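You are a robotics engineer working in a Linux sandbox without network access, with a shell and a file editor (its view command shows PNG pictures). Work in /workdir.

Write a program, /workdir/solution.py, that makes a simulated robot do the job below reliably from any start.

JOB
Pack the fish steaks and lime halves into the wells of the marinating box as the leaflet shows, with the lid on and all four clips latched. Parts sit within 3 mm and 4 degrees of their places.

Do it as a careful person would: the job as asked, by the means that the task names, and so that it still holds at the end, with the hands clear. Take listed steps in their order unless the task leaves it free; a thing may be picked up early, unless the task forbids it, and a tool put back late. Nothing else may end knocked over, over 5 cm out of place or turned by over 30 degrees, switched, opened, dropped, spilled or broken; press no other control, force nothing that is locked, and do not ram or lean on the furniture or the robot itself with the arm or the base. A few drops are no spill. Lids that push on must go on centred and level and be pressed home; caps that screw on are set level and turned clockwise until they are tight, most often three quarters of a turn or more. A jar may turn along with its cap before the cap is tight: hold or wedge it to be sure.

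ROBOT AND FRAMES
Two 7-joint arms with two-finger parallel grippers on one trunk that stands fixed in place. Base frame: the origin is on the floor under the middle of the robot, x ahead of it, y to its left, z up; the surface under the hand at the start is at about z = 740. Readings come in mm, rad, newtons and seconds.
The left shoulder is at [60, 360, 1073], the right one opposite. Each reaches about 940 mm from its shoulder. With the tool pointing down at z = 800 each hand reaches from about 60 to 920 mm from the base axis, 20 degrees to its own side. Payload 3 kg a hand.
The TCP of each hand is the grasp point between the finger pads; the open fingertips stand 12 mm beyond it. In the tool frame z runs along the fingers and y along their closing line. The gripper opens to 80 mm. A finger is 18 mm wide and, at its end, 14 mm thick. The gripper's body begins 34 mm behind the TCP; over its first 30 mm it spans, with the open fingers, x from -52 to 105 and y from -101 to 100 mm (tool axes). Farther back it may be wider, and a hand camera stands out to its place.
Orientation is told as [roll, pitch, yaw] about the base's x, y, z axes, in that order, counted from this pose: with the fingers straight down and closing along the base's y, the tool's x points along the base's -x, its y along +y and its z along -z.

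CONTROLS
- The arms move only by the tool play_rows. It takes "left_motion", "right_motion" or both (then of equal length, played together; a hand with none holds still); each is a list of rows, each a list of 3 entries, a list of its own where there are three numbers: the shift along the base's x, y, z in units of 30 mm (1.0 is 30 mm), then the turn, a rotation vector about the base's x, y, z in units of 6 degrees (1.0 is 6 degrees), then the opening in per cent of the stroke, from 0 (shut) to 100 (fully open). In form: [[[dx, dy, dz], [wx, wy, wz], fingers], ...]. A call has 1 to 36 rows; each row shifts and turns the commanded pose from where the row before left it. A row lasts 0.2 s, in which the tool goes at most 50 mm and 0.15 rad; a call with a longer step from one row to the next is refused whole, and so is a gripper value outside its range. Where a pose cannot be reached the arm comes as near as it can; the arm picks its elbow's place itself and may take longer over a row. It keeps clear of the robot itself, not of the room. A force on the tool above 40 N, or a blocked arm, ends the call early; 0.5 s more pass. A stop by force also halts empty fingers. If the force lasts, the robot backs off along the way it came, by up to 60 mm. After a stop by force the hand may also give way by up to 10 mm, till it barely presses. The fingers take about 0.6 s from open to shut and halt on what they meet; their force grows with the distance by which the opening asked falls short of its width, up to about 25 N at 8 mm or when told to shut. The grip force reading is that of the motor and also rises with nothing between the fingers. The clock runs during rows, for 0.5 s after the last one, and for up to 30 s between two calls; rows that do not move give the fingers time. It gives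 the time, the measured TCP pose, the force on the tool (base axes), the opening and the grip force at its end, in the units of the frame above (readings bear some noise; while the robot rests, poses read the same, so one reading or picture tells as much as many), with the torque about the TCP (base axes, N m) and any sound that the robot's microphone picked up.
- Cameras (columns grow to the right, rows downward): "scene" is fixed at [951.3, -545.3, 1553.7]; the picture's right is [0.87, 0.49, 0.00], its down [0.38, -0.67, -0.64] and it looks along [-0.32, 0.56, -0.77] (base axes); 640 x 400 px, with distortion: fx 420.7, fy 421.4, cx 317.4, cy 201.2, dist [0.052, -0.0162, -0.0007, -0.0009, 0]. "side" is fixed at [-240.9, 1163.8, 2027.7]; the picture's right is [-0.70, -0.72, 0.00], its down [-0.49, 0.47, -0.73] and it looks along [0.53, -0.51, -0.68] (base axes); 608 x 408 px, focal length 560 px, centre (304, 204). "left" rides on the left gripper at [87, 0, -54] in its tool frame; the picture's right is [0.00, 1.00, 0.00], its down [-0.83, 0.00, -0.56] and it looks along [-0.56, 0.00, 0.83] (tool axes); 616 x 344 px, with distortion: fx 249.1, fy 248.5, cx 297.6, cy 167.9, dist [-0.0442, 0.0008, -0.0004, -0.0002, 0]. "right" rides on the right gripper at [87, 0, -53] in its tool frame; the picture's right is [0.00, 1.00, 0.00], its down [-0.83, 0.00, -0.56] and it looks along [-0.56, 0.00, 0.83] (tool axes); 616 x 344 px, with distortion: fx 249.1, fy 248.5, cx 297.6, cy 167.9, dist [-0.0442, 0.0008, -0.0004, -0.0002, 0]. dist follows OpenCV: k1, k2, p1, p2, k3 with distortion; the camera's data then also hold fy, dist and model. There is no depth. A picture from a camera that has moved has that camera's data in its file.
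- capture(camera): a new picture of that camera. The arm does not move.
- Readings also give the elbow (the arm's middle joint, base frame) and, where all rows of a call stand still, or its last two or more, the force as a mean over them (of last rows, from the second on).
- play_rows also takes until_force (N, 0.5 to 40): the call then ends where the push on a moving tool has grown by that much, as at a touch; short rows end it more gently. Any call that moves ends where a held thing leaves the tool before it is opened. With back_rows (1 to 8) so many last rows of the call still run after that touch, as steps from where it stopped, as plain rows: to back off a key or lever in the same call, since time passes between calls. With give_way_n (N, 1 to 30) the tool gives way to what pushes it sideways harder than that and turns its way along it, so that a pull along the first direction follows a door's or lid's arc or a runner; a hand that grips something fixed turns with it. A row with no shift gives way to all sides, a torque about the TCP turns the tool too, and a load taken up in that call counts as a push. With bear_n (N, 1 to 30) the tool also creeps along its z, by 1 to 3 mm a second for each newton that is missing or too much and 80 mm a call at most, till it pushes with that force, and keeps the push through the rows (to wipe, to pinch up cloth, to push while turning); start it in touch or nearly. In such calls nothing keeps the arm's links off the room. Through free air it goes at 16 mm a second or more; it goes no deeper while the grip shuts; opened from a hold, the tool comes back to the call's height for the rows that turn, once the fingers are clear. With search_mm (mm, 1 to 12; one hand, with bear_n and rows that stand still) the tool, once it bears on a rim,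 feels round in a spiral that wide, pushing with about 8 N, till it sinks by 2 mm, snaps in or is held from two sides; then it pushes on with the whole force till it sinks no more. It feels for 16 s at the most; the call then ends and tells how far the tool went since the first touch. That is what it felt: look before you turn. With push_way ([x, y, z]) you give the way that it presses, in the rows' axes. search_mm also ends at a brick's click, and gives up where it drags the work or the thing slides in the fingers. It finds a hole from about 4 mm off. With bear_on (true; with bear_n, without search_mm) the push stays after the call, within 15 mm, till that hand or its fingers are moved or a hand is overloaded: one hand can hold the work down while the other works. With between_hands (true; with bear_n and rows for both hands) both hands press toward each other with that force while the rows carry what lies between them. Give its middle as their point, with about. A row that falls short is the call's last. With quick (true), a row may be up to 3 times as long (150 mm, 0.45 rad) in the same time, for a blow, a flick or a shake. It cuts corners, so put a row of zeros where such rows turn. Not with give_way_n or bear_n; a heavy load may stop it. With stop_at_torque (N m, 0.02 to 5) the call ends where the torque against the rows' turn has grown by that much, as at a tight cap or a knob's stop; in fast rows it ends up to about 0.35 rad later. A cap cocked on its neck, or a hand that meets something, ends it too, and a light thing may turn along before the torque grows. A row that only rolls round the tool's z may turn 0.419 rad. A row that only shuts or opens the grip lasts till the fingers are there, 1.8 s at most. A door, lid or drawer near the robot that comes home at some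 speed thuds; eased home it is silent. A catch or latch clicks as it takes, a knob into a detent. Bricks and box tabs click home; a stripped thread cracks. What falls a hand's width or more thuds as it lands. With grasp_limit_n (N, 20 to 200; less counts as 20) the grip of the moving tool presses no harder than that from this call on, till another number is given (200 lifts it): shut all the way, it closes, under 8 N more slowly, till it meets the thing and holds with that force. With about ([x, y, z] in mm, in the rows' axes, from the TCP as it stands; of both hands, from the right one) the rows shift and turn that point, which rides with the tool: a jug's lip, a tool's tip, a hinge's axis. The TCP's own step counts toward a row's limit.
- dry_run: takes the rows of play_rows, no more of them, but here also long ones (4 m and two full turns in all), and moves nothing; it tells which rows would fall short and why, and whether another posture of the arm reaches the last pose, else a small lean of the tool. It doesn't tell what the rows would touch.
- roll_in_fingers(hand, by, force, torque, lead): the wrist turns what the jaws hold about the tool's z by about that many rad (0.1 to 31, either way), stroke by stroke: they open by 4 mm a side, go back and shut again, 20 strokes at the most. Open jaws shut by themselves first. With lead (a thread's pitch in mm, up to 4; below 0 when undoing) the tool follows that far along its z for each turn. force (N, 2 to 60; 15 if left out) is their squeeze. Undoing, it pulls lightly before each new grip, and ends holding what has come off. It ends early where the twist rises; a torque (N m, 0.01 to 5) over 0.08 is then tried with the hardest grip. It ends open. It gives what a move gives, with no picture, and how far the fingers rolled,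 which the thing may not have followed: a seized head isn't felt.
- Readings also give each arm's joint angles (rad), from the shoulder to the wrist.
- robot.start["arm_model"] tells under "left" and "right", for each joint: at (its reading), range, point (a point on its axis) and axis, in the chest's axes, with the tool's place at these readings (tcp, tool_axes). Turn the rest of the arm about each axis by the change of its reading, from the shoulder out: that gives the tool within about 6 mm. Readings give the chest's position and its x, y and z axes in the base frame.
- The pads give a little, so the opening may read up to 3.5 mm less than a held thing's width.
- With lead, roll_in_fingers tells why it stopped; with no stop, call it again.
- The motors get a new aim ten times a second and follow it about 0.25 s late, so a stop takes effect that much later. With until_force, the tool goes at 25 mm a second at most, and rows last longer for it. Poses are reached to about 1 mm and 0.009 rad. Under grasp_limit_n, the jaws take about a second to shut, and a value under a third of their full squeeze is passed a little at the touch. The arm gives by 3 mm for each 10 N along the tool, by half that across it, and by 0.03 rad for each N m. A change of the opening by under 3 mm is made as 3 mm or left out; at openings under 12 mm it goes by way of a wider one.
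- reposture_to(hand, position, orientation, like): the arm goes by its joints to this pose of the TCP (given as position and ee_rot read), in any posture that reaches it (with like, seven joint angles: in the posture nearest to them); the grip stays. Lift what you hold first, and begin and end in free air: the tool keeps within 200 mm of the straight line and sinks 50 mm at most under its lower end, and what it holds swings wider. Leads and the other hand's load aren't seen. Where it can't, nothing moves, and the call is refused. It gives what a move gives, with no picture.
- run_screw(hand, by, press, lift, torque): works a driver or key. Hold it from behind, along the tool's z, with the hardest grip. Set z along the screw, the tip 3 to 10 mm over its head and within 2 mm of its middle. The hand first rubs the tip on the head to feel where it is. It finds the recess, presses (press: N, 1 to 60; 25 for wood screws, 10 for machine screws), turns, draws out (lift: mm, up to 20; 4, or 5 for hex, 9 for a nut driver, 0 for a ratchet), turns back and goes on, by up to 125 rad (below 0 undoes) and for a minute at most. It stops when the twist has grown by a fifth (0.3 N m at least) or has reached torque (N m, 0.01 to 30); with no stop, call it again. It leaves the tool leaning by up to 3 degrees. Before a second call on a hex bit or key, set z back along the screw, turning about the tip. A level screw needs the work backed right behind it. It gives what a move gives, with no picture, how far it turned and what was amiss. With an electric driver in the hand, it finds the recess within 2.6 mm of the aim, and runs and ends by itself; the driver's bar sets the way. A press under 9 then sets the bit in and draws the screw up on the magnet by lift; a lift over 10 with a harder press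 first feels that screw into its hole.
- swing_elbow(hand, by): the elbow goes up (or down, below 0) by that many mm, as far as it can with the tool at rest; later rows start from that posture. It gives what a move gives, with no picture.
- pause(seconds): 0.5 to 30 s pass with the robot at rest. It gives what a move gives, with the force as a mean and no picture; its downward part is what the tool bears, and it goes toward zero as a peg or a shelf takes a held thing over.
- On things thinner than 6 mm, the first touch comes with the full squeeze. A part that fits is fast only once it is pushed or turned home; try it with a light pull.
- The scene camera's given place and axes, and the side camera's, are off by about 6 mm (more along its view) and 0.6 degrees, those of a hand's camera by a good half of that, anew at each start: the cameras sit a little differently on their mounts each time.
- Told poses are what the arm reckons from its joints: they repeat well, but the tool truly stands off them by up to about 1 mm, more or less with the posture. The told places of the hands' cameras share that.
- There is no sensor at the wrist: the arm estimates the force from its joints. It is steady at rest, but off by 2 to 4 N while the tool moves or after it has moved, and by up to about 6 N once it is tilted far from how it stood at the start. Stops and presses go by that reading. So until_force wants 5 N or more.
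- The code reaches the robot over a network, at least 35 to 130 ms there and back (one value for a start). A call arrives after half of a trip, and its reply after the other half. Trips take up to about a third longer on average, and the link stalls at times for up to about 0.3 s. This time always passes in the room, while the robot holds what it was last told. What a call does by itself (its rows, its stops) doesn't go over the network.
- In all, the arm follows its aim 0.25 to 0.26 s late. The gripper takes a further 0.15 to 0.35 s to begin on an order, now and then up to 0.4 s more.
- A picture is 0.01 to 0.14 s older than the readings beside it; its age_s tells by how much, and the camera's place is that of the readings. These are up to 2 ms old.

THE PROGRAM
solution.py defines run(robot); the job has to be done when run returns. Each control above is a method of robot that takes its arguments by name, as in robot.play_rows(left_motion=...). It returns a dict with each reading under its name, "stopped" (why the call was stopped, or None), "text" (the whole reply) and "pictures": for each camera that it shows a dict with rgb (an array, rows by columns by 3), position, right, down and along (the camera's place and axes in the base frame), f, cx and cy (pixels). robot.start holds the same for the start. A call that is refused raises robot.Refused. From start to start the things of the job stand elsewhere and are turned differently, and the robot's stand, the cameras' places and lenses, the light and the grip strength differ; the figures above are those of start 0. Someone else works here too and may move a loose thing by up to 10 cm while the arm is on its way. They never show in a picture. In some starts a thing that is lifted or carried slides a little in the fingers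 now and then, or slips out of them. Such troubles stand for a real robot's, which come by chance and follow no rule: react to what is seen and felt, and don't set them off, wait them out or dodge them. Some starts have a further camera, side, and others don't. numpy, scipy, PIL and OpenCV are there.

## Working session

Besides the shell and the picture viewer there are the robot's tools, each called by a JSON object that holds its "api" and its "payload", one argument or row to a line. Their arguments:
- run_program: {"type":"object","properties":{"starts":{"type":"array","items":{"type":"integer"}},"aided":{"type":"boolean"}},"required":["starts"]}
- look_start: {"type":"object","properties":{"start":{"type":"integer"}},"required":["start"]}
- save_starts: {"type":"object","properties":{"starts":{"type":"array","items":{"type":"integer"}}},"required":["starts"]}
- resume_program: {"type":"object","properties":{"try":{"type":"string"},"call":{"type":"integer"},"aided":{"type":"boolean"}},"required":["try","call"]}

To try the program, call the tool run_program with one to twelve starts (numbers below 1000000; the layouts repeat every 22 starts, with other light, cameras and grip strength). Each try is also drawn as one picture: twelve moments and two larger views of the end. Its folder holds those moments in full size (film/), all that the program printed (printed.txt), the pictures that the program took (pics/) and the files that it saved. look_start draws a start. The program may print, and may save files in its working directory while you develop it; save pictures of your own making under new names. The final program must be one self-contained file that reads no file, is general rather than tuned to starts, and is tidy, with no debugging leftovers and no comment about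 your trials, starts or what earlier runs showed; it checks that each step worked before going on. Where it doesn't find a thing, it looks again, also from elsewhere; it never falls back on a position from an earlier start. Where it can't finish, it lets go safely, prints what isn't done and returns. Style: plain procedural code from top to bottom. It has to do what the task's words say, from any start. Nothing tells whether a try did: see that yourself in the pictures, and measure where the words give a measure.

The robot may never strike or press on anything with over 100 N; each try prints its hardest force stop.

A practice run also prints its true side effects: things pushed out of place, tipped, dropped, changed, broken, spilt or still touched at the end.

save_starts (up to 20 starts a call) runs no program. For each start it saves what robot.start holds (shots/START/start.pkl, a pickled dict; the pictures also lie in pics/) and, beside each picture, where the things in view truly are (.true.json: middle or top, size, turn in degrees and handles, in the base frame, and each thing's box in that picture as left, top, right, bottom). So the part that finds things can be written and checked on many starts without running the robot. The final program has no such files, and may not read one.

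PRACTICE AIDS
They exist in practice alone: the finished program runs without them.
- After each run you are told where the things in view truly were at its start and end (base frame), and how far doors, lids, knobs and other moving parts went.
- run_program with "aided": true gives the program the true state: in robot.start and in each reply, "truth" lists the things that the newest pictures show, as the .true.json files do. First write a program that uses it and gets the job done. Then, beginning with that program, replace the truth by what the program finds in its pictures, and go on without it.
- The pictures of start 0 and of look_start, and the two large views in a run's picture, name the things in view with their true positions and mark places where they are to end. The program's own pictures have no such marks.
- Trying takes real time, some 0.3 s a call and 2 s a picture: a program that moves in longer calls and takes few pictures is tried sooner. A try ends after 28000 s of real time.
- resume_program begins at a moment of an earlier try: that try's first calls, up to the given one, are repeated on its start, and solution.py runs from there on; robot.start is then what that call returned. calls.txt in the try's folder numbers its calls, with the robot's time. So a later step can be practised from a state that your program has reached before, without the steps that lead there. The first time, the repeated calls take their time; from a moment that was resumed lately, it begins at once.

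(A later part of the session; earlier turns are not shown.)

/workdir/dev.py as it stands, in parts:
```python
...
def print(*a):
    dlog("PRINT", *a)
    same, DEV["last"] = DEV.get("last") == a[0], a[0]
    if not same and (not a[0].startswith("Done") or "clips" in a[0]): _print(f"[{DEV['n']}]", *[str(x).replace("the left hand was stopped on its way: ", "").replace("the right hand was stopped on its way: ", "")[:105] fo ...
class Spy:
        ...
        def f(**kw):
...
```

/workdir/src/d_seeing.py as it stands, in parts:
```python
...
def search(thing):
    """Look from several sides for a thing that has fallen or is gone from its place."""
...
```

```bash
cd /workdir && sed -n 205,213p runs/029_start23/calls.txt | cut -c1-250; cat > sq.py <<'EOF'
import re,glob,sys
import numpy as np
single={}
for d in sorted(glob.glob('runs/*')):
    if int(d[5:8])<int(sys.argv[1]): continue
    try: L=open(d+'/log.txt').read().split('\n')
    except: continue
    kind=None; seq=[]
    for l in L:
        m=re.search(r'fit (line_up|confirm|search) (\w+)',l)
        if m: kind=m[2]
        m=re.search(r'^\[(\d+)\]\s+fingers squeeze (\w) .* op (\S+) (\S+) t',l)
        if m: seq.append((int(m[1]),m[2],float(m[3]),float(m[4]),'left the tool' in l))
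        elif seq:
            if kind in('steak','lime'):
                if len(seq)>1: print(d[5:],seq[0][0],seq[0][1],kind,' '.join('%.1f/%.1f%s'%(s[2],s[3],'!'*s[4]) for s in seq[::2]))
                else: single.setdefault(kind,[]).append(seq[0][2:4])
            seq=[]
for k,v in single.items(): print(k,len(v),np.percentile(v,[0,10,50,90,100],axis=0).T)
EOF
python3 sq.py 12
```

```text
205 391.2 s play_rows
206 392.8 s play_rows
207 394.8 s play_rows
208 396.8 s play_rows
209 398.3 s play_rows
210 400.1 s play_rows
211 401.5 s play_rows
212 403.5 s play_rows
213 404.7 s play_rows
016_start3 179 l lime 32.5/3.4! 33.0/7.3
016_start3 222 l steak 45.3/1.4 43.8/7.8
016_start3 314 r steak 45.8/3.8 45.1/6.0
016_start4 340 r steak 47.5/1.3 46.0/6.1
016_start4 390 l steak 58.0/0.8 57.2/0.8 55.7/0.2 52.6/0.1 50.0/0.8
016_start4 415 l steak 47.3/2.2 46.5/4.0 46.2/5.3
016_start7 284 l steak 60.2/1.7 59.2/4.8
019_start30 71 r steak 46.8/3.9 46.3/5.3
019_start30 108 r steak 46.8/3.8 46.3/5.9
019_start30 150 r steak 46.8/4.0 46.3/5.3
019_start30 317 l steak 46.8/3.7 46.3/5.8
019_start35 45 l steak 43.7/29.0! 46.2/5.6
019_start35 69 l steak 43.7/29.1! 44.8/3.8! 45.9/7.1
019_start35 92 l steak 42.9/26.1! 45.9/3.5 44.8/7.4
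019_start35 120 r steak 43.7/29.5! 45.9/7.2
019_start35 297 r steak 43.7/28.9! 43.7/28.9! 43.7/28.9! 43.7/29.6! 45.9/7.1
019_start35 343 r steak 45.5/3.7! 43.7/29.3! 43.7/29.0! 43.7/29.0! 45.9/8.4
019_start35 366 l steak 44.8/0.6! 43.7/28.7! 45.5/6.7!
020_start22 384 r steak 46.7/4.0 45.8/8.4
020_start30 46 l steak 46.8/3.8 46.3/5.1
020_start30 79 r steak 46.8/3.9 46.3/4.9
020_start30 96 l steak 46.8/3.9 46.3/5.8
020_start30 131 r steak 46.8/3.9 46.3/5.4
020_start30 154 r steak 46.7/3.7 46.1/5.9
020_start30 209 l steak 46.7/3.6 46.1/6.3
020_start30 234 l steak 46.8/3.9 46.3/5.0
020_start30 375 r steak 46.7/4.0 46.1/6.5
020_start30 426 r steak 46.8/4.0 46.3/5.0
020_start30 444 l steak 46.7/3.8 46.3/5.4
020_start30 509 l steak 46.8/3.9 46.3/5.7
020_start30 555 r steak 71.2/3.2 70.7/4.8
021_start23 62 l steak 52.2/2.4 51.8/2.8 47.4/28.1! 50.6/3.4 50.2/5.2
021_start23 105 l steak 43.5/30.8! 45.4/6.3
021_start23 300 l steak 43.5/1.7! 42.9/28.9! 45.4/7.4
021_start23 319 l steak 42.9/28.9! 42.9/29.1! 42.9/29.0! 42.9/28.4! 45.4/5.5
021_start23 357 l steak 43.5/30.5! 43.2/30.8! 43.2/30.1! 45.4/7.2
021_start24 350 l steak 52.8/0.0 51.4/5.1
021_start36 46 l steak 46.8/3.9 46.2/5.5
021_start36 70 l steak 46.8/4.0 46.2/5.7
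021_start36 116 r steak 46.8/3.8 46.2/6.1
021_start36 263 r steak 46.8/4.0 46.2/6.4
021_start36 281 l steak 46.6/3.9 46.2/5.9
021_start36 307 r steak 46.8/3.8 46.2/6.5
021_start36 325 l steak 46.8/3.9 46.2/6.0
021_start36 346 l steak 53.2/0.1 51.8/4.1
021_start36 385 r steak 57.0/17.0! 60.0/0.1 58.8/5.1
021_start37 47 l steak 46.8/3.9 46.3/5.7
021_start37 79 l steak 46.8/3.9 46.3/6.1
021_start37 104 l steak 46.8/3.9 46.3/6.0
021_start37 192 l lime 34.3/3.3 33.6/7.5
021_start37 265 l steak 46.8/3.4 46.3/5.5
021_start37 292 r steak 46.8/4.0 46.3/5.3
021_start37 332 r steak 46.8/3.9 46.3/5.5
021_start37 398 l steak 46.6/3.8 46.3/5.6
021_start38 97 l steak 46.6/3.9 46.1/7.1
021_start38 293 l steak 53.0/0.9 51.5/5.4
021_start38 314 l steak 51.8/3.8 52.5/1.4 51.0/5.9
021_start38 407 l steak 46.7/4.0 46.1/6.4
021_start39 322 l steak 53.0/0.3 51.3/3.7 50.7/7.2
024_start38 46 l steak 46.7/3.9 46.1/7.0
024_start38 80 l steak 46.6/3.9 46.1/5.7
024_start38 302 l steak 53.0/0.9 51.8/4.9
024_start39 46 l steak 46.6/3.9 45.6/8.5
024_start39 308 l steak 53.0/0.3 51.3/4.2
024_start39 348 l steak 53.0/1.6 52.0/5.1
024_start41 47 l steak 43.6/27.4! 46.0/5.5
024_start41 267 l steak 44.1/1.6! 43.2/27.0! 43.2/26.6! 45.4/5.3
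024_start41 297 r steak 44.4/1.0! 46.0/6.7!
024_start41 339 l steak 66.9/21.8! 69.9/4.1!
024_start41 357 l steak 43.6/28.5! 43.4/26.6! 45.6/5.6
024_start41 392 r steak 67.8/25.7! 68.2/27.2! 71.1/5.8!
024_start42 329 l steak 48.2/3.7 47.7/4.8
024_start43 77 l steak 46.7/3.5 46.4/6.3
024_start43 195 l lime 34.6/4.0 34.0/5.7
024_start43 390 l steak 53.0/0.2 51.9/4.0 51.5/5.8
024_start43 407 l steak 46.7/3.9 46.4/5.4
025_start25 303 r steak 59.9/0.0 57.1/0.7 54.5/2.0 53.6/4.2
025_start26 91 r steak 46.8/3.7 46.2/6.2
025_start26 108 l steak 46.8/4.0 46.2/5.5
025_start26 150 l steak 46.8/3.8 46.2/5.6
025_start26 271 r steak 46.8/3.4 46.2/6.1
025_start26 291 l steak 46.8/3.8 46.2/5.8
025_start26 350 r steak 48.2/2.9 47.2/5.7
025_start26 404 l steak 57.2/16.2! 60.0/2.3 59.5/3.6 59.0/5.3
025_start26 423 l steak 46.8/3.9 46.2/5.1
025_start27 90 l steak 45.4/2.9! 46.1/7.0
025_start27 260 r steak 54.4/0.0! 43.8/27.2! 45.8/7.6
025_start27 304 r steak 44.8/0.1! 46.4/5.7
025_start27 344 l steak 44.8/0.4! 45.8/7.1
025_start28 184 l steak 62.0/0.1 59.4/0.1 56.3/0.0 53.5/0.0 51.5/1.1 49.5/0.2 45.5/0.1
025_start28 620 r steak 64.9/1.3 55.7/3.5! 63.4/0.1 61.4/0.0 58.3/0.0 53.2/15.3! 56.1/1.8
025_start28 652 r steak 56.1/1.0! 59.4/0.3 49.3/3.3! 57.2/0.1 54.3/0.0 51.3/0.1 49.7/3.9
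025_start28 684 r steak 48.4/3.5 48.0/4.6
025_start28 727 r steak 59.6/0.0 57.9/4.5
025_start29 336 l steak 60.6/0.0 57.0/2.4 55.8/2.9 55.0/4.4
025_start34 306 l steak 66.6/0.1 63.2/2.7! 63.8/0.0 59.8/0.1 58.0/0.2 55.6/2.9 54.8/5.0
025_start38 46 l steak 46.6/3.9 46.4/7.0
025_start38 326 l steak 53.0/1.0 50.7/1.7! 49.0/19.9! 48.8/20.5! 51.5/2.6 50.7/5.2
025_start43 68 l steak 46.5/3.8 46.4/6.0
025_start43 96 l steak 46.7/3.9 46.4/5.7
025_start43 121 l steak 46.7/3.8 46.4/5.9
025_start43 384 l steak 53.0/0.5 52.1/4.2
027_start35 47 l steak 43.7/28.8! 46.2/5.5
027_start35 71 l steak 43.7/28.6! 46.2/5.7
027_start35 95 l steak 44.8/0.2! 42.5/25.7! 45.9/3.4 44.8/7.4
027_start35 125 r steak 44.8/0.6! 43.7/29.4! 44.8/0.6! 45.5/6.0!
027_start35 341 r steak 43.7/29.2! 43.7/29.1! 45.9/7.6
027_start35 400 l steak 43.7/29.1! 44.8/0.5! 43.7/28.5! 44.4/2.2! 43.7/29.0! 45.1/2.2! 45.9/4.9!
027_start35 458 l steak 45.1/1.9! 45.1/3.1! 54.4/2.3! 43.7/29.0! 54.8/0.2! 43.7/29.1! 44.4/3.0!
027_start35 522 l steak 43.7/29.8! 43.7/29.3! 44.8/4.4!
027_start35 563 l steak 45.5/2.9! 45.5/3.0! 45.9/4.8!
027_start44 146 r steak 45.5/3.7! 45.9/5.6
027_start44 176 l steak 43.6/26.7! 45.9/6.1
027_start45 97 l steak 66.0/0.1 63.1/0.3 60.3/0.3 58.3/0.1 55.2/0.4 52.4/0.0 48.4/0.1
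027_start45 226 l steak 60.1/0.2 57.0/0.1 53.9/0.0 51.9/0.0 49.1/0.0 46.0/0.2 42.9/0.1
028_start35 46 l steak 43.7/28.7! 46.2/5.2
028_start35 71 l steak 44.8/1.6! 45.9/8.1
028_start35 104 l steak 42.5/26.0! 45.9/3.1 43.7/0.6! 42.2/27.4! 44.0/6.3
028_start35 144 r steak 43.7/29.1! 43.7/29.2! 44.8/0.1! 43.7/28.7! 45.9/7.3
028_start35 233 r steak 43.7/29.7! 43.7/29.1! 45.9/8.4
028_start35 328 l steak 44.0/3.9! 43.7/29.1! 44.8/1.7! 45.5/7.0!
028_start37 45 l steak 46.8/3.8 46.3/5.8
028_start37 105 l steak 46.8/4.0 46.3/5.3
028_start37 129 l steak 46.8/3.8 46.3/5.6
029_start22 292 l steak 46.7/3.8 46.1/6.8
029_start22 333 l steak 46.7/3.9 45.8/8.5
029_start22 363 l steak 52.8/1.5! 53.1/0.1 51.0/4.7
029_start23 71 l steak 43.2/29.7! 45.4/6.0
029_start23 205 l lime 32.3/1.5! 30.1/28.5 33.9/0.1 29.4/30.3! 29.4/30.2! 29.4/29.9! 29.4/30.1!
029_start23 314 r steak 42.9/28.4! 45.4/6.7
029_start23 368 l steak 43.2/29.9! 42.9/28.9! 45.4/6.8
029_start23 396 r steak 45.4/30.1! 48.0/6.9
029_start24 374 l steak 52.9/1.2 48.8/26.5! 51.4/3.0 51.0/5.2
029_start30 60 r steak 46.7/3.8 46.3/5.5
029_start30 79 l steak 46.8/3.9 46.3/6.0
029_start30 128 r steak 46.7/3.5 46.1/5.9
029_start30 148 l steak 46.8/3.5 46.1/6.2
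029_start30 192 l steak 46.7/3.9 46.3/5.7
029_start30 217 r steak 46.7/3.8 46.3/5.3
029_start30 235 l steak 46.7/3.4 46.1/6.0
029_start30 345 r steak 46.8/4.0 46.3/5.7
029_start30 361 l steak 46.8/3.9 46.3/6.2
029_start30 396 r steak 46.8/3.9 46.3/5.9
029_start30 437 r steak 46.8/3.8 46.3/5.8
029_start30 480 r steak 71.5/3.5 70.9/5.0
steak 478 [[42.4 46.1 46.4 46.7 72.9]
 [ 4.1  4.3  5.2  6.5 33.5]]
lime 93 [[33.3  33.7  34.   34.28 34.6 ]
 [ 4.3   5.02  7.1   9.38 10.6 ]]
```

```bash
cd /workdir && cat > solution.py <<'EOF'
import numpy as np
def run(robot):
    def rows(ops, dz=0, **k):
        return robot.play_rows(left_motion=[[[0,0,dz*(-1)**i/30],[0,0,0],o/0.8] for i,o in enumerate(ops)], **k)
    def show(r): return "%.1f/%.1f%s"%(r["left_opening"], r["left_finger_force"], "!"+r["stopped"][15:16] if r["stopped"] else "")
    def test(name, f):
        out=[]
        for i in range(6):
            rows([59.6]*4); out.append(f())
        print(name, " ".join(out))
    r=rows([45.0]*5); print(r["text"][:600])
    test("plain5", lambda: show(rows([45.0]*5))+">"+show(robot.pause(seconds=1)))
    test("one", lambda: show(rows([45.0]))+">"+show(robot.pause(seconds=1)))
    test("moving", lambda: show(rows([45.0]*6,0.05)))
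    test("ramp3", lambda: show(rows([57,54,51,48,45,45,45,45])))
    test("ramp1", lambda: show(rows(list(range(58,44,-1))+[45]*3)))
    test("46", lambda: show(rows([46.0]*5)))
    test("44", lambda: show(rows([44.0]*5)))
    test("43", lambda: show(rows([43.0]*5)))
    test("limit", lambda: show(rows([45.0]*5, grasp_limit_n=20)))
    test("limit0", lambda: show(rows([0]*5, grasp_limit_n=20)))
EOF
```

```text
(no output)
```

{"api": "resume_program", "payload": {
  "try": "029_start23",
  "call": 70
}}

```text
start 23: the program ran to its end; ended at 405 s after 133 calls; force stops 0; side effects: mb steak2 is still touched; picture: runs/030_start23/film.png
truly, at the start (base frame, mm): steel marinating box middle [742.0, 275.0, 773.0], turned 47.0 degrees; white upper deck middle [585.0, 622.0, 755.0], turned -93.0 degrees; clear box lid middle [832.0, 701.0, 756.0], turned -113.0 degrees; turmeric rubbed fish steak middle [517.0, 17.0, 751.0], turned 1.0 degrees; turmeric rubbed fish steak middle [499.0, -89.0, 751.0], turned -127.0 degrees; turmeric rubbed fish steak middle [622.0, 45.0, 751.0], turned -90.0 degrees; turmeric rubbed fish steak middle [629.0, -85.0, 751.0], turned -96.0 degrees; turmeric rubbed fish steak middle [704.0, 30.0, 751.0], turned -79.0 degrees; turmeric rubbed fish steak middle [709.0, -82.0, 751.0], turned -92.0 degrees; turmeric rubbed fish steak middle [832.0, 40.0, 751.0], turned -10.0 degrees; turmeric rubbed fish steak middle [818.0, -96.0, 751.0], turned 111.0 degrees; lime half middle [523.0, 250.0, 754.0], turned -97.0 degrees; lime half middle [514.0, 183.0, 754.0], turned -97.0 degrees; back box clip middle [653.0, 359.0, 781.0], turned to 70.0 degrees (shut 0.0, open 70.0); left box clip middle [634.0, 162.0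, 781.0], turned to 70.0 degrees (shut 0.0, open 70.0); steel fish board middle [667.0, -28.0, 741.0], turned -88.0 degrees
truly, at the end (base frame, mm): steel marinating box middle [742.0, 276.0, 773.0], turned 47.0 degrees; white upper deck middle [585.0, 622.0, 755.0], turned -93.0 degrees; clear box lid middle [832.0, 701.0, 756.0], turned -113.0 degrees; turmeric rubbed fish steak middle [761.0, 358.0, 755.0], turned -134.0 degrees; turmeric rubbed fish steak middle [498.0, -89.0, 751.0], turned -127.0 degrees; turmeric rubbed fish steak middle [622.0, 45.0, 751.0], turned -90.0 degrees; turmeric rubbed fish steak middle [629.0, -85.0, 751.0], turned -96.0 degrees; turmeric rubbed fish steak middle [704.0, 30.0, 751.0], turned -79.0 degrees; turmeric rubbed fish steak middle [709.0, -82.0, 751.0], turned -92.0 degrees; turmeric rubbed fish steak middle [833.0, 40.0, 751.0], turned -10.0 degrees; turmeric rubbed fish steak middle [818.0, -96.0, 751.0], turned 111.0 degrees; lime half middle [523.0, 250.0, 754.0], turned -97.0 degrees; lime half middle [514.0, 183.0, 754.0], turned -97.0 degrees; steel fish board middle [667.0, -28.0, 741.0], turned -88.0 degrees; left box clip middle [634.0, 162.0, 781.0], turned to 70.0 degrees (shut 0.0, open 70.0); small steel dish middle [519.0, 217.0, 744.0], turned -97.0 degrees
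truly, parts that move: back box clip turns from 0 (shut) to 70 (open) degrees: 70 at the start, 70 to 70 on the way, 70 at the end; left box clip turns from 0 (shut) to 70 (open) degrees: 70 at the start, 70 to 70 on the way, 70 at the end; right box clip turns from 0 (shut) to 70 (open) degrees: 70 at the start, 70 to 70 on the way, 70 at the end; front box clip turns from 0 (shut) to 70 (open) degrees: 70 at the start, 70 to 70 on the way, 70 at the end
t: 152.1
left_position: [498.6, -88.3, 761.1]
left_ee_rot: [-0.007, 0.0, -2.192]
left_ft_force: [2.1, 0.2, -0.6]
left_mean force: [2.08, 0.26, -0.58]
left_moment: [-0.19, 0.29, 0.05]
left_opening: 45.8
left_finger_force: 8.5
left_joint angles: [0.595, 0.74, 0.201, 1.868, -0.251, 0.565, -1.234]
left_elbow: [277.2, 194.2, 1252.0]
right_position: [561.0, -639.9, 990.0]
right_ee_rot: [0.0, 0.003, -0.004]
right_ft_force: [-1.0, -0.6, -0.9]
right_mean force: [-1.06, -0.55, -0.84]
right_moment: [0.08, 0.02, 0.06]
right_opening: 80.0
right_finger_force: 0.1
right_joint angles: [0.763, 0.913, -1.524, 1
plain5 43.2/30.5!5>43.2/29.7 45.4/6.0>45.4/6.3 45.8/4.7>45.8/5.1 45.4/7.1>45.4/6.9 45.8/5.2>45.8/4.6 53.1/4.4!4>43.2/29.4
one 43.8/30.1>42.9/30.2 45.4/6.2>45.4/6.7 45.8/4.8>45.8/4.4 45.8/4.3>45.8/4.2 45.4/6.1>45.4/6.1 45.4/6.7>45.4/6.6
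moving 45.4/5.9 45.4/6.5 45.4/6.2 45.4/6.0 45.8/5.1 45.8/4.6
ramp3 45.4/6.5 43.2/29.0!8 45.4/6.4 43.2/29.3!8 45.4/6.4 43.2/29.2!8
ramp1 43.2/29.0!1 45.8/5.1 45.4/5.8 45.8/4.5 45.8/5.4 45.4/5.8
46 45.4/5.4 46.4/3.2 45.4/5.2 46.4/2.3 45.4/5.9 46.4/2.7
44 45.1/18.6!5 45.1/5.1 44.8/7.1 45.1/5.4 44.8/7.3 45.1/5.3
43 44.5/9.1 44.5/8.9 44.5/8.8 44.5/9.1 44.5/8.5 44.5/8.8
limit 42.6/27.7!2 45.4/3.6 45.4/3.5 45.4/3.8 45.1/5.2!3 42.6/27.5!2
limit0 43.5/17.6 43.2/18.6 43.5/17.5 43.2/18.6 43.2/17.9 43.2/18.3
```

```bash
cd /workdir && cat > solution.py <<'EOF'
import numpy as np
def run(robot):
    T=[robot.start["t"]]; L=[]
    def rows(ops, dz=0, **k):
        r=robot.play_rows(left_motion=[[[0,0,dz*(-1)**i/30],[0,0,0],o/0.8] for i,o in enumerate(ops)], **k)
        L.append("%s %.1f %s | %s"%(ops[-1], r["t"]-T[0], show(r), r["stopped"])); T[0]=r["t"]
        return r
    def show(r): return "%.1f/%.1f%s"%(r["left_opening"], r["left_finger_force"], "!"+r["stopped"][15:16] if r["stopped"] else "")
    def pause(s):
        r=robot.pause(seconds=s); L.append("pause %.1f %s"%(r["t"]-T[0],show(r))); T[0]=r["t"]; return r
    def test(name, f):
        out=[]; L.append(name)
        for i in range(30):
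            o=rows([59.6]*4); r=f()
            out.append(("o"+show(o) if o["stopped"] or abs(o["left_opening"]-59.6)>2 else "")+(" "+show(r)+" " if r["stopped"] or not 3<r["left_finger_force"]<12 else "."))
        print(name, "".join(out))
    test("plain5", lambda: rows([45.0]*5))
    test("one+pause", lambda: (rows([45.0]),pause(1))[1])
    test("one+rows", lambda: (rows([45.0]),rows([45.0]*5,0.05))[1])
    test("one+pause+rows", lambda: (rows([45.0]),pause(1),rows([45.0]*5,0.05))[2])
    test("moving", lambda: rows([45.0]*10,0.05))
    test("43", lambda: rows([43.0]*5))
    open("log.txt","w").write("\n".join(L))
EOF
```

```text
(no output)
```

{"api": "resume_program", "payload": {
  "try": "029_start23",
  "call": 70
}}

```text
start 23: the program ran to its end; ended at 963 s after 480 calls; force stops 0; side effects: mb steak2 is still touched; picture: runs/031_start23/film.png
truly, at the start (base frame, mm): steel marinating box middle [742.0, 275.0, 773.0], turned 47.0 degrees; white upper deck middle [585.0, 622.0, 755.0], turned -93.0 degrees; clear box lid middle [832.0, 701.0, 756.0], turned -113.0 degrees; turmeric rubbed fish steak middle [517.0, 17.0, 751.0], turned 1.0 degrees; turmeric rubbed fish steak middle [499.0, -89.0, 751.0], turned -127.0 degrees; turmeric rubbed fish steak middle [622.0, 45.0, 751.0], turned -90.0 degrees; turmeric rubbed fish steak middle [629.0, -85.0, 751.0], turned -96.0 degrees; turmeric rubbed fish steak middle [704.0, 30.0, 751.0], turned -79.0 degrees; turmeric rubbed fish steak middle [709.0, -82.0, 751.0], turned -92.0 degrees; turmeric rubbed fish steak middle [832.0, 40.0, 751.0], turned -10.0 degrees; turmeric rubbed fish steak middle [818.0, -96.0, 751.0], turned 111.0 degrees; lime half middle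 [523.0, 250.0, 754.0], turned -97.0 degrees; lime half middle [514.0, 183.0, 754.0], turned -97.0 degrees; back box clip middle [653.0, 359.0, 781.0], turned to 70.0 degrees (shut 0.0, open 70.0); left box clip middle [634.0, 162.0, 781.0], turned to 70.0 degrees (shut 0.0, open 70.0); steel fish board middle [667.0, -28.0, 741.0], turned -88.0 degrees
truly, at the end (base frame, mm): steel marinating box middle [742.0, 276.0, 773.0], turned 47.0 degrees; white upper deck middle [585.0, 622.0, 755.0], turned -93.0 degrees; clear box lid middle [832.0, 701.0, 756.0], turned -113.0 degrees; turmeric rubbed fish steak middle [761.0, 358.0, 755.0], turned -134.0 degrees; turmeric rubbed fish steak middle [498.0, -90.0, 751.0], turned -127.0 degrees; turmeric rubbed fish steak middle [622.0, 45.0, 751.0], turned -90.0 degrees; turmeric rubbed fish steak middle [629.0, -85.0, 751.0], turned -96.0 degrees; turmeric rubbed fish steak middle [704.0, 30.0, 751.0], turned -79.0 degrees; turmeric rubbed fish steak middle [709.0, -82.0, 751.0], turned -92.0 degrees; turmeric rubbed fish steak middle [834.0, 40.0, 751.0], turned -10.0 degrees; turmeric rubbed fish steak middle [818.0, -96.0, 751.0], turned 111.0 degrees; lime half middle [523.0, 250.0, 754.0], turned -97.0 degrees; lime half middle [514.0, 183.0, 754.0], turned -97.0 degrees; steel fish board middle [667.0, -28.0, 741.0], turned -88.0 degrees; left box clip middle [634.0, 162.0, 781.0], turned to 70.0 degrees (shut 0.0, open 70.0); small steel dish middle [519.0, 217.0, 744.0], turned -97.0 degrees
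truly, parts that move: back box clip turns from 0 (shut) to 70 (open) degrees: 70 at the start, 70 to 70 on the way, 70 at the end; left box clip turns from 0 (shut) to 70 (open) degrees: 70 at the start, 70 to 70 on the way, 70 at the end
plain5  43.2/29.7!5 .. 42.9/29.8!3 ............. 42.9/28.8!3 .... 43.2/29.5!3 .......
one+pause ..... 43.2/29.2 .. 43.2/29.2 .... 43.2/29.1 ...... 43.2/29.4 .. 43.2/29.7 ..... 43.2/29.1 
one+rows . 43.2/29.6  43.2/28.9 ............ 42.9/29.8!1 ............ 42.9/28.7 .
one+pause+rows  42.9/28.9 ...... 42.9/29.1 ......................
moving ..............................
43 ..............................
```

```bash
cd /workdir && sed -n '1,12p;62,84p' runs/031_start23/log.txt | cut -c1-150; grep -A6 '^moving\|^43$' runs/031_start23/log.txt | cut -c1-100; grep -h "left the tool" runs/02[4-9]*/log.txt | grep -v "squeeze\|PRINT" | sed 's/  */ /g' | sed 's/\[[-0-9., ]*\] \[.*F \[[^]]*\]//; s/(.*hand).*inhand//' | cut -c1-120
```

```text
plain5
59.6 1.3 59.8/0.1 | None
45.0 2.0 43.2/29.7!5 | stopped in row 5 (left hand): the held thing left the tool; the commanded pose is now the measured one
59.6 1.6 59.2/0.0 | None
45.0 2.1 45.4/6.0 | None
59.6 1.8 59.5/0.0 | None
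45.0 2.0 45.8/5.0 | None
59.6 1.7 59.8/0.1 | None
45.0 1.3 42.9/29.8!3 | stopped in row 3 (left hand): the held thing left the tool; the commanded pose is now the measured one
59.6 1.8 60.2/0.1 | None
45.0 1.7 45.4/6.8 | None
59.6 1.8 59.5/0.0 | None
one+pause
59.6 1.6 59.5/0.1 | None
45.0 1.1 45.8/5.4 | None
pause 1.6 45.8/4.6
59.6 1.6 59.8/0.0 | None
45.0 1.1 45.8/4.3 | None
pause 1.6 45.8/4.0
59.6 1.8 59.8/0.0 | None
45.0 1.4 45.4/7.1 | None
pause 1.5 45.4/6.5
59.6 1.6 59.5/0.0 | None
45.0 1.3 45.4/6.4 | None
pause 1.6 45.4/6.6
59.6 1.8 59.5/0.0 | None
45.0 1.4 45.4/6.3 | None
pause 1.6 45.4/6.0
59.6 1.5 59.5/0.1 | None
45.0 1.0 45.4/6.3 | None
pause 1.6 43.2/29.2
59.6 1.7 60.2/0.0 | None
45.0 1.2 45.4/6.0 | None
pause 1.6 45.4/5.7
59.6 1.7 59.5/0.1 | None
moving
59.6 1.6 59.8/0.1 | None
45.0 3.2 45.8/3.5 | None
59.6 1.7 59.8/0.0 | None
45.0 3.0 45.8/3.8 | None
59.6 1.7 59.8/0.0 | None
45.0 3.0 45.8/3.5 | None
--
43
59.6 1.6 59.8/0.0 | None
43.0 2.3 44.5/9.3 | None
59.6 1.7 59.5/0.1 | None
43.0 2.2 44.5/9.4 | None
59.6 1.8 59.5/0.1 | None
43.0 1.9 44.5/9.6 | None
[264] move pick l 7  op 44.5 0.1 t 480.4 stopped in row 5  [ 1.2 1.3 -64.7] yaw -1 tilt 0.0
[80] move pick l 7  op 45.1 0.1 t 163.2 stopped in row 5  [ 1.3 -0.1 -76.7] yaw 0 tilt 0.0
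[350] move pick l 7  op 45.0 0.1 t 647.2 stopped in row 6  [ 0.3 1.2 -88.4] yaw 1 tilt 0.0
[116] move pick l 7  op 45.4 0.1 t 235.4 stopped in row 7  [ 0.7 -1.3 -93.4] yaw 0 tilt 0.0
[323] move pick l 7  op 45.4 0.0 t 621.3 stopped in row 6  [ 0.1 1.1 -78.6] yaw -1 tilt 0.0
[118] move fly l 16  op 43.3 0.0 t 240.4 stopped in row 14  [ -5.8 8.4 -87.9] yaw -0 tilt 0.0
[534] move pick r 7  op 45.3 0.0 t 1074.4 stopped in row 6  [ 0.4 -0.6 -79.7] yaw 0 tilt 0.0
[600] move pick r 8  op 69.1 0.2 t 1208.4 stopped in row 7  [ 41.3 2.5 -74.5] yaw -67 tilt 0.0
[748] move fly l 25  op 43.3 0.0 t 1547.0 stopped in row 7  [-10.3 -11.4 -93.2] yaw 11 tilt 0.0
[296] move pick l 7  op 43.5 0.0 t 557.4 stopped in row 7  [ -0.1 3.1 -93.3] yaw -0 tilt 0.0
[344] move pick l 7  op 53.8 0.0 t 655.3 stopped in row 3  [ 31.2 -2. -34.8] yaw -35 tilt 0.0
[356] move fly l 15  op 44.6 0.1 t 664.2 stopped in row 8  [ 38.1 81. -85.3] yaw 22 tilt 0.0
[483] move pick l 7  op 44.6 0.1 t 905.5 stopped in row 6  [ 0.5 -0.8 -79.5] yaw -0 tilt 0.0
[234] move fly l 15  op 0.0 23.6 t 494.8 stopped in row 8  [ -5.4 -106.2 -55.4] yaw 15 tilt 23.0
[160] move pick l 7  op 45.1 0.0 t 327.2 stopped in row 7  [ 1. 10.6 -92.5] yaw -2 tilt 0.0
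[157] move fly r 10  op 45.1 0.1 t 323.9 stopped in row 7  [ -0.1 -3.3 -82.8] yaw -1 tilt 0.0
<run_path>.Trouble: the right hand was stopped on its way: stopped in row 7 (right hand): the held thing left the tool; 
[297] move fly l 23  op 44.4 0.0 t 553.2 stopped in row 10  [ 2.1 -49.1 -93.1] yaw -12 tilt 3.0
[98] move fly l 25  op 44.9 0.1 t 228.8 stopped in row 23  [ 4.7 5.1 -88.4] yaw 3 tilt 0.0
[162] move fly l 17  op 45.0 0.1 t 365.8 stopped in row 5  [ 7.8 43.8 -97.8] yaw 2 tilt 0.0
[397] move pick l 8  op 44.9 0.1 t 808.7 stopped in row 5  [ 0.3 0.1 -67.1] yaw 1 tilt 0.0
[107] move pick r 7  op 45.0 0.2 t 224.8 stopped in row 7  [ -0.8 0.7 -93.1] yaw 1 tilt 0.0
```

```bash
cd /workdir && cat > solution.py <<'EOF'
import numpy as np
def run(robot):
    def rows(ops, dz=0, **k):
        return robot.play_rows(left_motion=[[[0,0,dz*(-1)**i/30],[0,0,0],o/0.8] for i,o in enumerate(ops)], **k)
    def show(r): return "%.1f/%.1f%s"%(r["left_opening"], r["left_finger_force"], "!" if r["stopped"] else "")
    lime=robot.start["left_opening"]<52; wide=47 if lime else 59.6
    V=[(30.5,0),(31.3,0),(30.5,.05),(32.4,.05),(32.4,0)] if lime else [(45,0),(45,.05),(44,0),(43,0),(42,0)]
    out={v:[] for v in V}; F={v:[] for v in V}
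    for i in range(30):
        for v in V:
            rows([wide]*4); r=rows([v[0]]*12,v[1])
            bad=r["stopped"] or r["left_finger_force"]>20
            out[v].append("X" if bad else "."); 
            if not bad: F[v].append((r["left_opening"],r["left_finger_force"]))
    for v in V: print(v,"".join(out[v]),np.median(F[v],0) if F[v] else "")
EOF
```

```text
(no output)
```

{"api": "resume_program", "payload": {
  "try": "029_start23",
  "call": 70
}}

```text
start 23: the program ran to its end; ended at 841 s after 300 calls; force stops 0; side effects: mb steak2 is still touched; picture: runs/032_start23/film.png
truly, at the start (base frame, mm): steel marinating box middle [742.0, 275.0, 773.0], turned 47.0 degrees; white upper deck middle [585.0, 622.0, 755.0], turned -93.0 degrees; clear box lid middle [832.0, 701.0, 756.0], turned -113.0 degrees; turmeric rubbed fish steak middle [517.0, 17.0, 751.0], turned 1.0 degrees; turmeric rubbed fish steak middle [499.0, -89.0, 751.0], turned -127.0 degrees; turmeric rubbed fish steak middle [622.0, 45.0, 751.0], turned -90.0 degrees; turmeric rubbed fish steak middle [629.0, -85.0, 751.0], turned -96.0 degrees; turmeric rubbed fish steak middle [704.0, 30.0, 751.0], turned -79.0 degrees; turmeric rubbed fish steak middle [709.0, -82.0, 751.0], turned -92.0 degrees; turmeric rubbed fish steak middle [832.0, 40.0, 751.0], turned -10.0 degrees; turmeric rubbed fish steak middle [818.0, -96.0, 751.0], turned 111.0 degrees; lime half middle [523.0, 250.0, 754.0], turned -97.0 degrees; lime half middle [514.0, 183.0, 754.0], turned -97.0 degrees; back box clip middle [653.0, 359.0, 781.0], turned to 70.0 degrees (shut 0.0, open 70.0); left box clip middle [634.0, 162.0, 781.0], turned to 70.0 degrees (shut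 0.0, open 70.0); steel fish board middle [667.0, -28.0, 741.0], turned -88.0 degrees
truly, at the end (base frame, mm): steel marinating box middle [742.0, 276.0, 773.0], turned 47.0 degrees; white upper deck middle [585.0, 622.0, 755.0], turned -93.0 degrees; clear box lid middle [832.0, 701.0, 756.0], turned -113.0 degrees; turmeric rubbed fish steak middle [761.0, 358.0, 755.0], turned -134.0 degrees; turmeric rubbed fish steak middle [496.0, -88.0, 751.0], turned -127.0 degrees; turmeric rubbed fish steak middle [622.0, 45.0, 751.0], turned -90.0 degrees; turmeric rubbed fish steak middle [629.0, -85.0, 751.0], turned -96.0 degrees; turmeric rubbed fish steak middle [704.0, 30.0, 751.0], turned -79.0 degrees; turmeric rubbed fish steak middle [709.0, -82.0, 751.0], turned -92.0 degrees; turmeric rubbed fish steak middle [834.0, 40.0, 751.0], turned -10.0 degrees; turmeric rubbed fish steak middle [818.0, -96.0, 751.0], turned 111.0 degrees; lime half middle [523.0, 250.0, 754.0], turned -97.0 degrees; lime half middle [514.0, 183.0, 754.0], turned -97.0 degrees; steel fish board middle [667.0, -28.0, 741.0], turned -88.0 degrees; left box clip middle [634.0, 162.0, 781.0], turned to 70.0 degrees (shut 0.0, open 70.0); small steel dish middle [519.0, 217.0, 744.0], turned -97.0 degrees
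truly, parts that move: back box clip turns from 0 (shut) to 70 (open) degrees: 70 at the start, 70 to 70 on the way, 70 at the end; left box clip turns from 0 (shut) to 70 (open) degrees: 70 at the start, 70 to 70 on the way, 70 at the end
(45, 0) XX..XXXXX.XXX.XXX.X..XXXXXXXXX [45.1  5.4]
(45, 0.05) .X.X.....X...X....XX......XXX. [45.4  3.6]
(44, 0) .X.X...X...X.......X.......XX. [45.1  5.6]
(43, 0) .............................. [44.5   9.65]
(42, 0) .............................. [44. 13.]
```

{"api": "resume_program", "payload": {
  "try": "029_start23",
  "call": 204
}}

```text
start 23: the program ran to its end; ended at 1144 s after 300 calls; force stops 0; side effects: none; picture: runs/033_start23/film.png
truly, at the start (base frame, mm): steel marinating box middle [742.0, 275.0, 773.0], turned 47.0 degrees; white upper deck middle [585.0, 622.0, 755.0], turned -93.0 degrees; clear box lid middle [832.0, 701.0, 756.0], turned -113.0 degrees; turmeric rubbed fish steak middle [517.0, 17.0, 751.0], turned 1.0 degrees; turmeric rubbed fish steak middle [499.0, -89.0, 751.0], turned -127.0 degrees; turmeric rubbed fish steak middle [622.0, 45.0, 751.0], turned -90.0 degrees; turmeric rubbed fish steak middle [629.0, -85.0, 751.0], turned -96.0 degrees; turmeric rubbed fish steak middle [704.0, 30.0, 751.0], turned -79.0 degrees; turmeric rubbed fish steak middle [709.0, -82.0, 751.0], turned -92.0 degrees; turmeric rubbed fish steak middle [832.0, 40.0, 751.0], turned -10.0 degrees; turmeric rubbed fish steak middle [818.0, -96.0, 751.0], turned 111.0 degrees; lime half middle [523.0, 250.0, 754.0], turned -97.0 degrees; lime half middle [514.0, 183.0, 754.0], turned -97.0 degrees; back box clip middle [653.0, 359.0, 781.0], turned to 70.0 degrees (shut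 0.0, open 70.0); left box clip middle [634.0, 162.0, 781.0], turned to 70.0 degrees (shut 0.0, open 70.0); steel fish board middle [667.0, -28.0, 741.0], turned -88.0 degrees
truly, at the end (base frame, mm): steel marinating box middle [742.0, 275.0, 773.0], turned 47.0 degrees; white upper deck middle [741.0, 275.0, 821.0], turned -131.0 degrees; clear box lid middle [832.0, 701.0, 756.0], turned -113.0 degrees; turmeric rubbed fish steak middle [761.0, 358.0, 755.0], turned -134.0 degrees; turmeric rubbed fish steak middle [823.0, 300.0, 755.0], turned 45.0 degrees; turmeric rubbed fish steak middle [660.0, 252.0, 755.0], turned -139.0 degrees; turmeric rubbed fish steak middle [722.0, 193.0, 755.0], turned -134.0 degrees; turmeric rubbed fish steak middle [704.0, 30.0, 751.0], turned -79.0 degrees; turmeric rubbed fish steak middle [709.0, -82.0, 751.0], turned -92.0 degrees; turmeric rubbed fish steak middle [832.0, 40.0, 751.0], turned -10.0 degrees; turmeric rubbed fish steak middle [818.0, -96.0, 751.0], turned 111.0 degrees; lime half middle [523.0, 250.0, 754.0], turned -97.0 degrees; lime half middle [514.0, 183.0, 754.0], turned -97.0 degrees; small steel dish middle [519.0, 217.0, 744.0], turned -97.0 degrees; left box clip middle [634.0, 162.0, 781.0], turned to 70.0 degrees (shut 0.0, open 70.0); back box clip middle [653.0, 359.0, 781.0], turned to 70.0 degrees (shut 0.0, open 70.0)
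truly, parts that move: back box clip turns from 0 (shut) to 70 (open) degrees: 70 at the start, 70 to 70 on the way, 70 at the end; left box clip turns from 0 (shut) to 70 (open) degrees: 70 at the start, 70 to 70 on the way, 70 at the end; right box clip turns from 0 (shut) to 70 (open) degrees: 70 at the start, 70 to 70 on the way, 70 at the end; front box clip turns from 0 (shut) to 70 (open) degrees: 70 at the start, 70 to 70 on the way, 70 at the end
(30.5, 0) .............................. [31.  0.]
(31.3, 0) .............................. [31.  0.]
(30.5, 0.05) .............................. [31.   0.1]
(32.4, 0.05) .............................. [32.   0.1]
(32.4, 0) .............................. [32.   0.1]
```

```bash
cd /workdir && ls runs | tr '\n' ' ' | cut -c1-600; ls runs/003*/ ; grep -l "grasp_limit" -r --include=*.py . | head -20; for d in runs/00[2-9]* runs/01[0-1]*; do echo == $d; head -c 700 $d/printed.txt; done 2>/dev/null | cut -c1-170 | head -70
```

```text
003_start1 004_start2 005_start2 006_start2 007_start2 008_start0 009_start2 010_start0 011_start0 011_start1 011_start2 012_start2 013_start2 014_start3 014_start4 014_start5 014_start6 015_start6 016_start12 016_start21 016_start3 016_start4 016_start6 016_start7 017_start3 018_start6 019_start22 019_start30 019_start31 019_start32 019_start33 019_start35 020_start22 020_start30 020_start31 020_start32 021_start23 021_start24 021_start36 021_start37 021_start38 021_start39 022_start38 023_start38 024_start38 024_start39 024_start40 024_start41 024_start42 024_start43 025_start25 025_start26 
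pics
./runs/030_start23/solution.py
./runs/017_start3/solution.py
== runs/003_start1
== runs/004_start2
[{'name': 'steel marinating box', 'centre': [494.0, 289.0, 773.0], 'size': [256.0, 186.0, 66.0], 'yaw': 27.0, 'tilt': 0, 'foot_top_z': [740.0, 806.0]}, {'name': 'white up
left -> [618 -56 900] at [616.9 -56.2 900. ] aerr 0.23 F [0.5, 0.4, 0.7] op 80.1 0.2 t 2.7
left -> [618 -56 820] at [619.1 -56.  820.1] aerr 0.44 F [0.6, -0.3, 0.3] op 80.1 0.1 t 4.1
left -> [618 -56 820] at [617.8 -55.8 819.9] aerr 0.39 F [1.1, 0.2, 0.6] op 80.1 0.0 t 5.3
left -> [618 -56 762] at [618.6 -56.4 762. ] aerr 0.48 F [0.4, -0.1, -0.2] op 80.1 0.0 t 7.1
left -> [618 -56 762] at [617.6 -55.7 762. ] aerr 0.44 F [1.3, -0.2, -0.6] op 80.1 0.1 t 8.3
grip 52 52.0 0.0 [617.5, -55.6, 762.0] [1.2, 0.0, -0.4] None []
grip 48 47.9 0.1 [617.5, -55.6, 762.0] [1.1, -0.1, -0.1] None []
grip 45 46.4 5.6 [617.6, -55.6, 762.1] [1.3, -0.1, -0.2] None []
grip 42 44.9 13.4 [617.5, -55.6, 762.0] [1.2, == runs/006_start2
left -> [618 -56 900] at [617.5 -56.9 900.3] aerr 0.08 F [0.8, 1.0, 0.8] op 68.0 0.2 t 2.4
left -> [618 -56 820] at [617.8 -55.9 820. ] aerr 0.08 F [-0.3, -1.2, 1.2] op 68.0 0.1 t 3.8
left -> [618 -56 760] at [617.5 -56.1 760.1] aerr 0.08 F [0.4, 0.1, 0.8] op 68.0 0.1 t 5.5
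grip 54 54.1 0.1 [617.5, -56.1, 760.2] [0.4, 0.0, 1.0] None []
grip 45 46.4 5.5 [617.5, -56.1, 760.2] [0.4, 0.1, 0.9] None []
left -> [618 -56 880] at [617.3 -55.6 879.6] aerr 0.08 F [0.7, 0.7, -1.0] op 46.4 5.0 t 11.3
left -> [577.2 286.5 880. ] at [576.5 286.1 880.1] aerr 0.62 F [0.8, 0.3, 0.5] op 46.4 5.2 t 13.4
left -> [577.2 286.5 830. ] at [576.8 286.3 829.8] aerr 0.13 F [0.5, 1.0, -0.2] op 46.4 5.8 t 14.8
left -> [== runs/007_start2
left box [[494.0, 289.0, 773.0], 27.0, 0, [740.0, 806.0]]
70 47.5 [-5.8, 1.2, 0.5] [[354.0, 218.0, 781.0], 69.7] [[494.0, 289.0, 773.0], 27.0, 0, [740.0, 806.0]]
60 45.2 [-2.1, 0.8, 0.6] [[356.0, 219.0, 785.0], 59.8] [[494.0, 289.0, 773.0], 27.0, 0, [740.0, 806.0]]
50 43.0 [-4.4, -1.3, 1.5] [[358.0, 220.0, 788.0], 51.3] [[494.0, 289.0, 773.0], 27.0, 0, [740.0, 806.0]]
40 39.8 [-0.2, 0.4, 0.9] [[362.0, 222.0, 793.0], 37.0] [[494.0, 289.0, 773.0], 27.0, 0, [740.0, 806.0]]
30 35.7 [0.0, 1.8, 0.8] [[365.0, 223.0, 795.0], 26.6] [[494.0, 289.0, 773.0], 27.0, 0, [740.0, 806.0]]
20 30.7 [-0.4, 1.3, 0.4] [[368.0, 225.0, 797.0], 17.3] [[494.0, 289.0, 773.0], 27.0, 0, [740.0, 806.0]]
['heard: click']
2== runs/008_start0
0 790 {'stopped': None, 'every row is in reach': ''}
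0 800 {'stopped': None, 'every row is in reach': ''}
0 810 {'stopped': None, 'left hand would fall short': 'row 1 (row 1: the arm is stretched; short by 7.0 mm and 0.0 rad; no clear posture reaches the last pose from here; 
30 870 {'stopped': None, 'every row is in reach': ''}
30 880 {'stopped': None, 'every row is in reach': ''}
30 890 {'stopped': None, 'left hand would fall short': 'row 1 (row 1: the arm is stretched; short by 5.0 mm and 0.0 rad; no clear posture reaches the last pose from here)
45 890 {'stopped': None, 'every row is in reach': ''}
45 900 {'== runs/009_start2
== runs/010_start0
[56] lower steak 1: 3.8 mm and 4.8 degrees off its place
[60] lower steak 2: the steak is no longer where it was
[96] lower steak 2: 6.1 mm and 17.0 degrees off its place
[132] lower steak 3: 1.3 mm and 0.7 degrees off its place
[165] lower steak 4: 1.4 mm and 2.7 degrees off its place
[187] deck: 2.0 mm and 0.2 degrees off its place
[205] lime 1: 1.1 mm and 0.1 degrees off its place
[223] lime 2: 0.8 mm and 0.1 degrees off its place
[256] upper steak 1: 3.0 mm and 3.2 degrees off its place
[295] upper steak 2: 2.2 mm and 0.4 degrees off its place
[298] upper steak 3: the steak is no longer where it was
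[347] upper steak 3: 1.2 mm and 0.7 degrees off its place
[350] upper steak 4: the steak == runs/011_start0
[303] upper steak 1: the left hand was stopped on its way: stopped in row 8 (left hand): the held thing left the tool; the commanded pose is now the measure
[330] upper steak 1: the right hand was stopped on its way: stopped in row 7 (right hand): the held thing left the tool; the commanded pose is now the measu
[433] upper steak 3: the right hand was stopped on its way: stopped in row 7 (right hand): the force on the tool changed by as much as was asked; the comman
[581] clip angle 0
[596] clip angle 20
[613] clip angle 40
[630] clip 4: the box is not to be seen
[636] clip 4: the box is not to be seen
[642] clip 4: the box is not to be seen
[644] Not done: clip 4
== runs/011_start1
[82] lower steak 2: the left hand was stopped on its way: stopped in row 8 (left hand): the held thing left the tool; the commanded pose is now the measure
[362] upper steak 2: the right hand was stopped on its way: stopped in row 11 (right hand): the held thing left the tool; the commanded pose is now the meas
[579] clip angle 20
[590] clip 1: the clip did not click
[612] clip angle 20
[623] clip 1: the clip did not click
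[645] clip angle 0
```

```bash
cd /workdir && tail -32 runs/017_start3/solution.py | cut -c1-170; cut -c1-220 runs/017_start3/printed.txt | head -30; grep -n "grip\|steak" runs/005_start2/printed.txt | cut -c1-150 | head -20
```

```text
def run(robot):
    def f(*ops, **k):
        r = robot.play_rows(left_motion=[[[0,0,0],[0,0,0],op/0.8] for op in ops], **k)
        return f"{r['left_opening']}:{r['left_finger_force']}{'s' if r['stopped'] else ''}"
    for name, k in (("plain", {}), ("limit", {"grasp_limit_n": 20})):
        for pre in (60, 49.5):
            out = []
            for asked in (45, 45, 45, 45, 44.5, 44.5, 44.5, 45.5, 45.5):
                f(60, 60, 60, **k)
                if pre < 60: f(pre, pre, pre, **k)
                out.append(f(*[asked] * 5, **k))
            print(name, pre, *out)
    f(60, 60, 60)
plain 60 42.9:32.2s 45.8:4.0 45.8:4.1 45.8:4.4 44.9:7.5 42.4:33.4s 44.9:6.8 44.9:6.2 45.0:6.0
plain 49.5 42.4:30.9s 45.4:3.7 45.4:4.4 45.4:3.9 42.4:32.6s 42.4:32.1s 44.9:6.5 45.0:6.1 45.0:5.9
limit 60 44.9:7.3s 45.6:3.4 45.6:3.8 45.6:4.2 44.9:7.9 44.9:7.2 42.4:32.5s 45.0:6.6 45.8:3.1
limit 49.5 45.6:3.5 45.6:4.3 45.4:3.8 45.4:4.3 42.4:32.7s 44.9:7.1 44.9:7.0 45.0:6.4 45.0:6.3
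6:grip 52 52.0 0.0 [617.5, -55.6, 762.0] [1.2, 0.0, -0.4] None []
7:grip 48 47.9 0.1 [617.5, -55.6, 762.0] [1.1, -0.1, -0.1] None []
8:grip 45 46.4 5.6 [617.6, -55.6, 762.1] [1.3, -0.1, -0.2] None []
9:grip 42 44.9 13.4 [617.5, -55.6, 762.0] [1.2, 0.0, -0.4] None []
10:grip 0 41.8 34.7 [617.5, -55.6, 762.0] [1.3, -0.2, -0.2] None []
12:{'name': 'turmeric rubbed fish steak', 'centre': [618.0, -56.0, 866.0], 'size': [76.0, 48.0, 18.0], 'yaw': 52.0, 'tilt': 0, 'foot_top_z': [857.0, 8
18:{'name': 'turmeric rubbed fish steak', 'centre': [579.0, 284.0, 782.0], 'size': [76.0, 48.0, 18.0], 'yaw': 27.0, 'tilt': 1, 'foot_top_z': [773.0, 7
20:[-0.04, -0.02, 0.11] {'name': 'turmeric rubbed fish steak', 'centre': [579.0, 284.0, 773.0], 'size': [76.0, 48.0, 18.0], 'yaw': 27.0, 'tilt': 1, 'f
22:[-0.04, 0.05, 0.0] {'name': 'turmeric rubbed fish steak', 'centre': [579.0, 284.0, 767.0], 'size': [76.0, 48.0, 18.0], 'yaw': 27.0, 'tilt': 0, 'foo
24:[0.01, 0.06, 0.06] {'name': 'turmeric rubbed fish steak', 'centre': [579.0, 284.0, 764.0], 'size': [76.0, 48.0, 18.0], 'yaw': 27.0, 'tilt': 1, 'foo
26:[0.02, -0.01, 0.07] {'name': 'turmeric rubbed fish steak', 'centre': [579.0, 284.0, 762.0], 'size': [76.0, 48.0, 18.0], 'yaw': 27.0, 'tilt': 0, 'fo
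28:[-0.11, 0.08, 0.04] {'name': 'turmeric rubbed fish steak', 'centre': [579.0, 284.0, 760.0], 'size': [76.0, 48.0, 18.0], 'yaw': 27.0, 'tilt': 0, 'fo
30:[-0.11, -0.07, 0.08] {'name': 'turmeric rubbed fish steak', 'centre': [579.0, 284.0, 759.0], 'size': [76.0, 48.0, 18.0], 'yaw': 27.0, 'tilt': 0, 'f
32:[-0.34, -0.27, 0.06] {'name': 'turmeric rubbed fish steak', 'centre': [579.0, 284.0, 758.0], 'size': [76.0, 48.0, 18.0], 'yaw': 27.0, 'tilt': 1, 'f
34:[-0.81, -0.58, -0.03] {'name': 'turmeric rubbed fish steak', 'centre': [580.0, 283.0, 758.0], 'size': [76.0, 48.0, 18.0], 'yaw': 27.0, 'tilt': 1, '
35:{'name': 'turmeric rubbed fish steak', 'centre': [580.0, 283.0, 758.0], 'size': [76.0, 48.0, 18.0], 'yaw': 27.0, 'tilt': 1, 'foot_top_z': [748.0, 7
36:grip 52 51.3 0.0 [578.5, 284.9, 770.9] [-1.3, 4.0, 2.1] None []
37:{'name': 'turmeric rubbed fish steak', 'centre': [581.0, 283.0, 755.0], 'size': [76.0, 48.0, 18.0], 'yaw': 27.0, 'tilt': 0, 'foot_top_z': [746.0, 7
38:grip 56 55.3 0.0 [578.0, 286.0, 770.9] [-1.2, 3.1, 1.3] None []
39:{'name': 'turmeric rubbed fish steak', 'centre': [581.0, 282.0, 755.0], 'size': [76.0, 48.0, 18.0], 'yaw': 27.0, 'tilt': 0, 'foot_top_z': [746.0, 7
```

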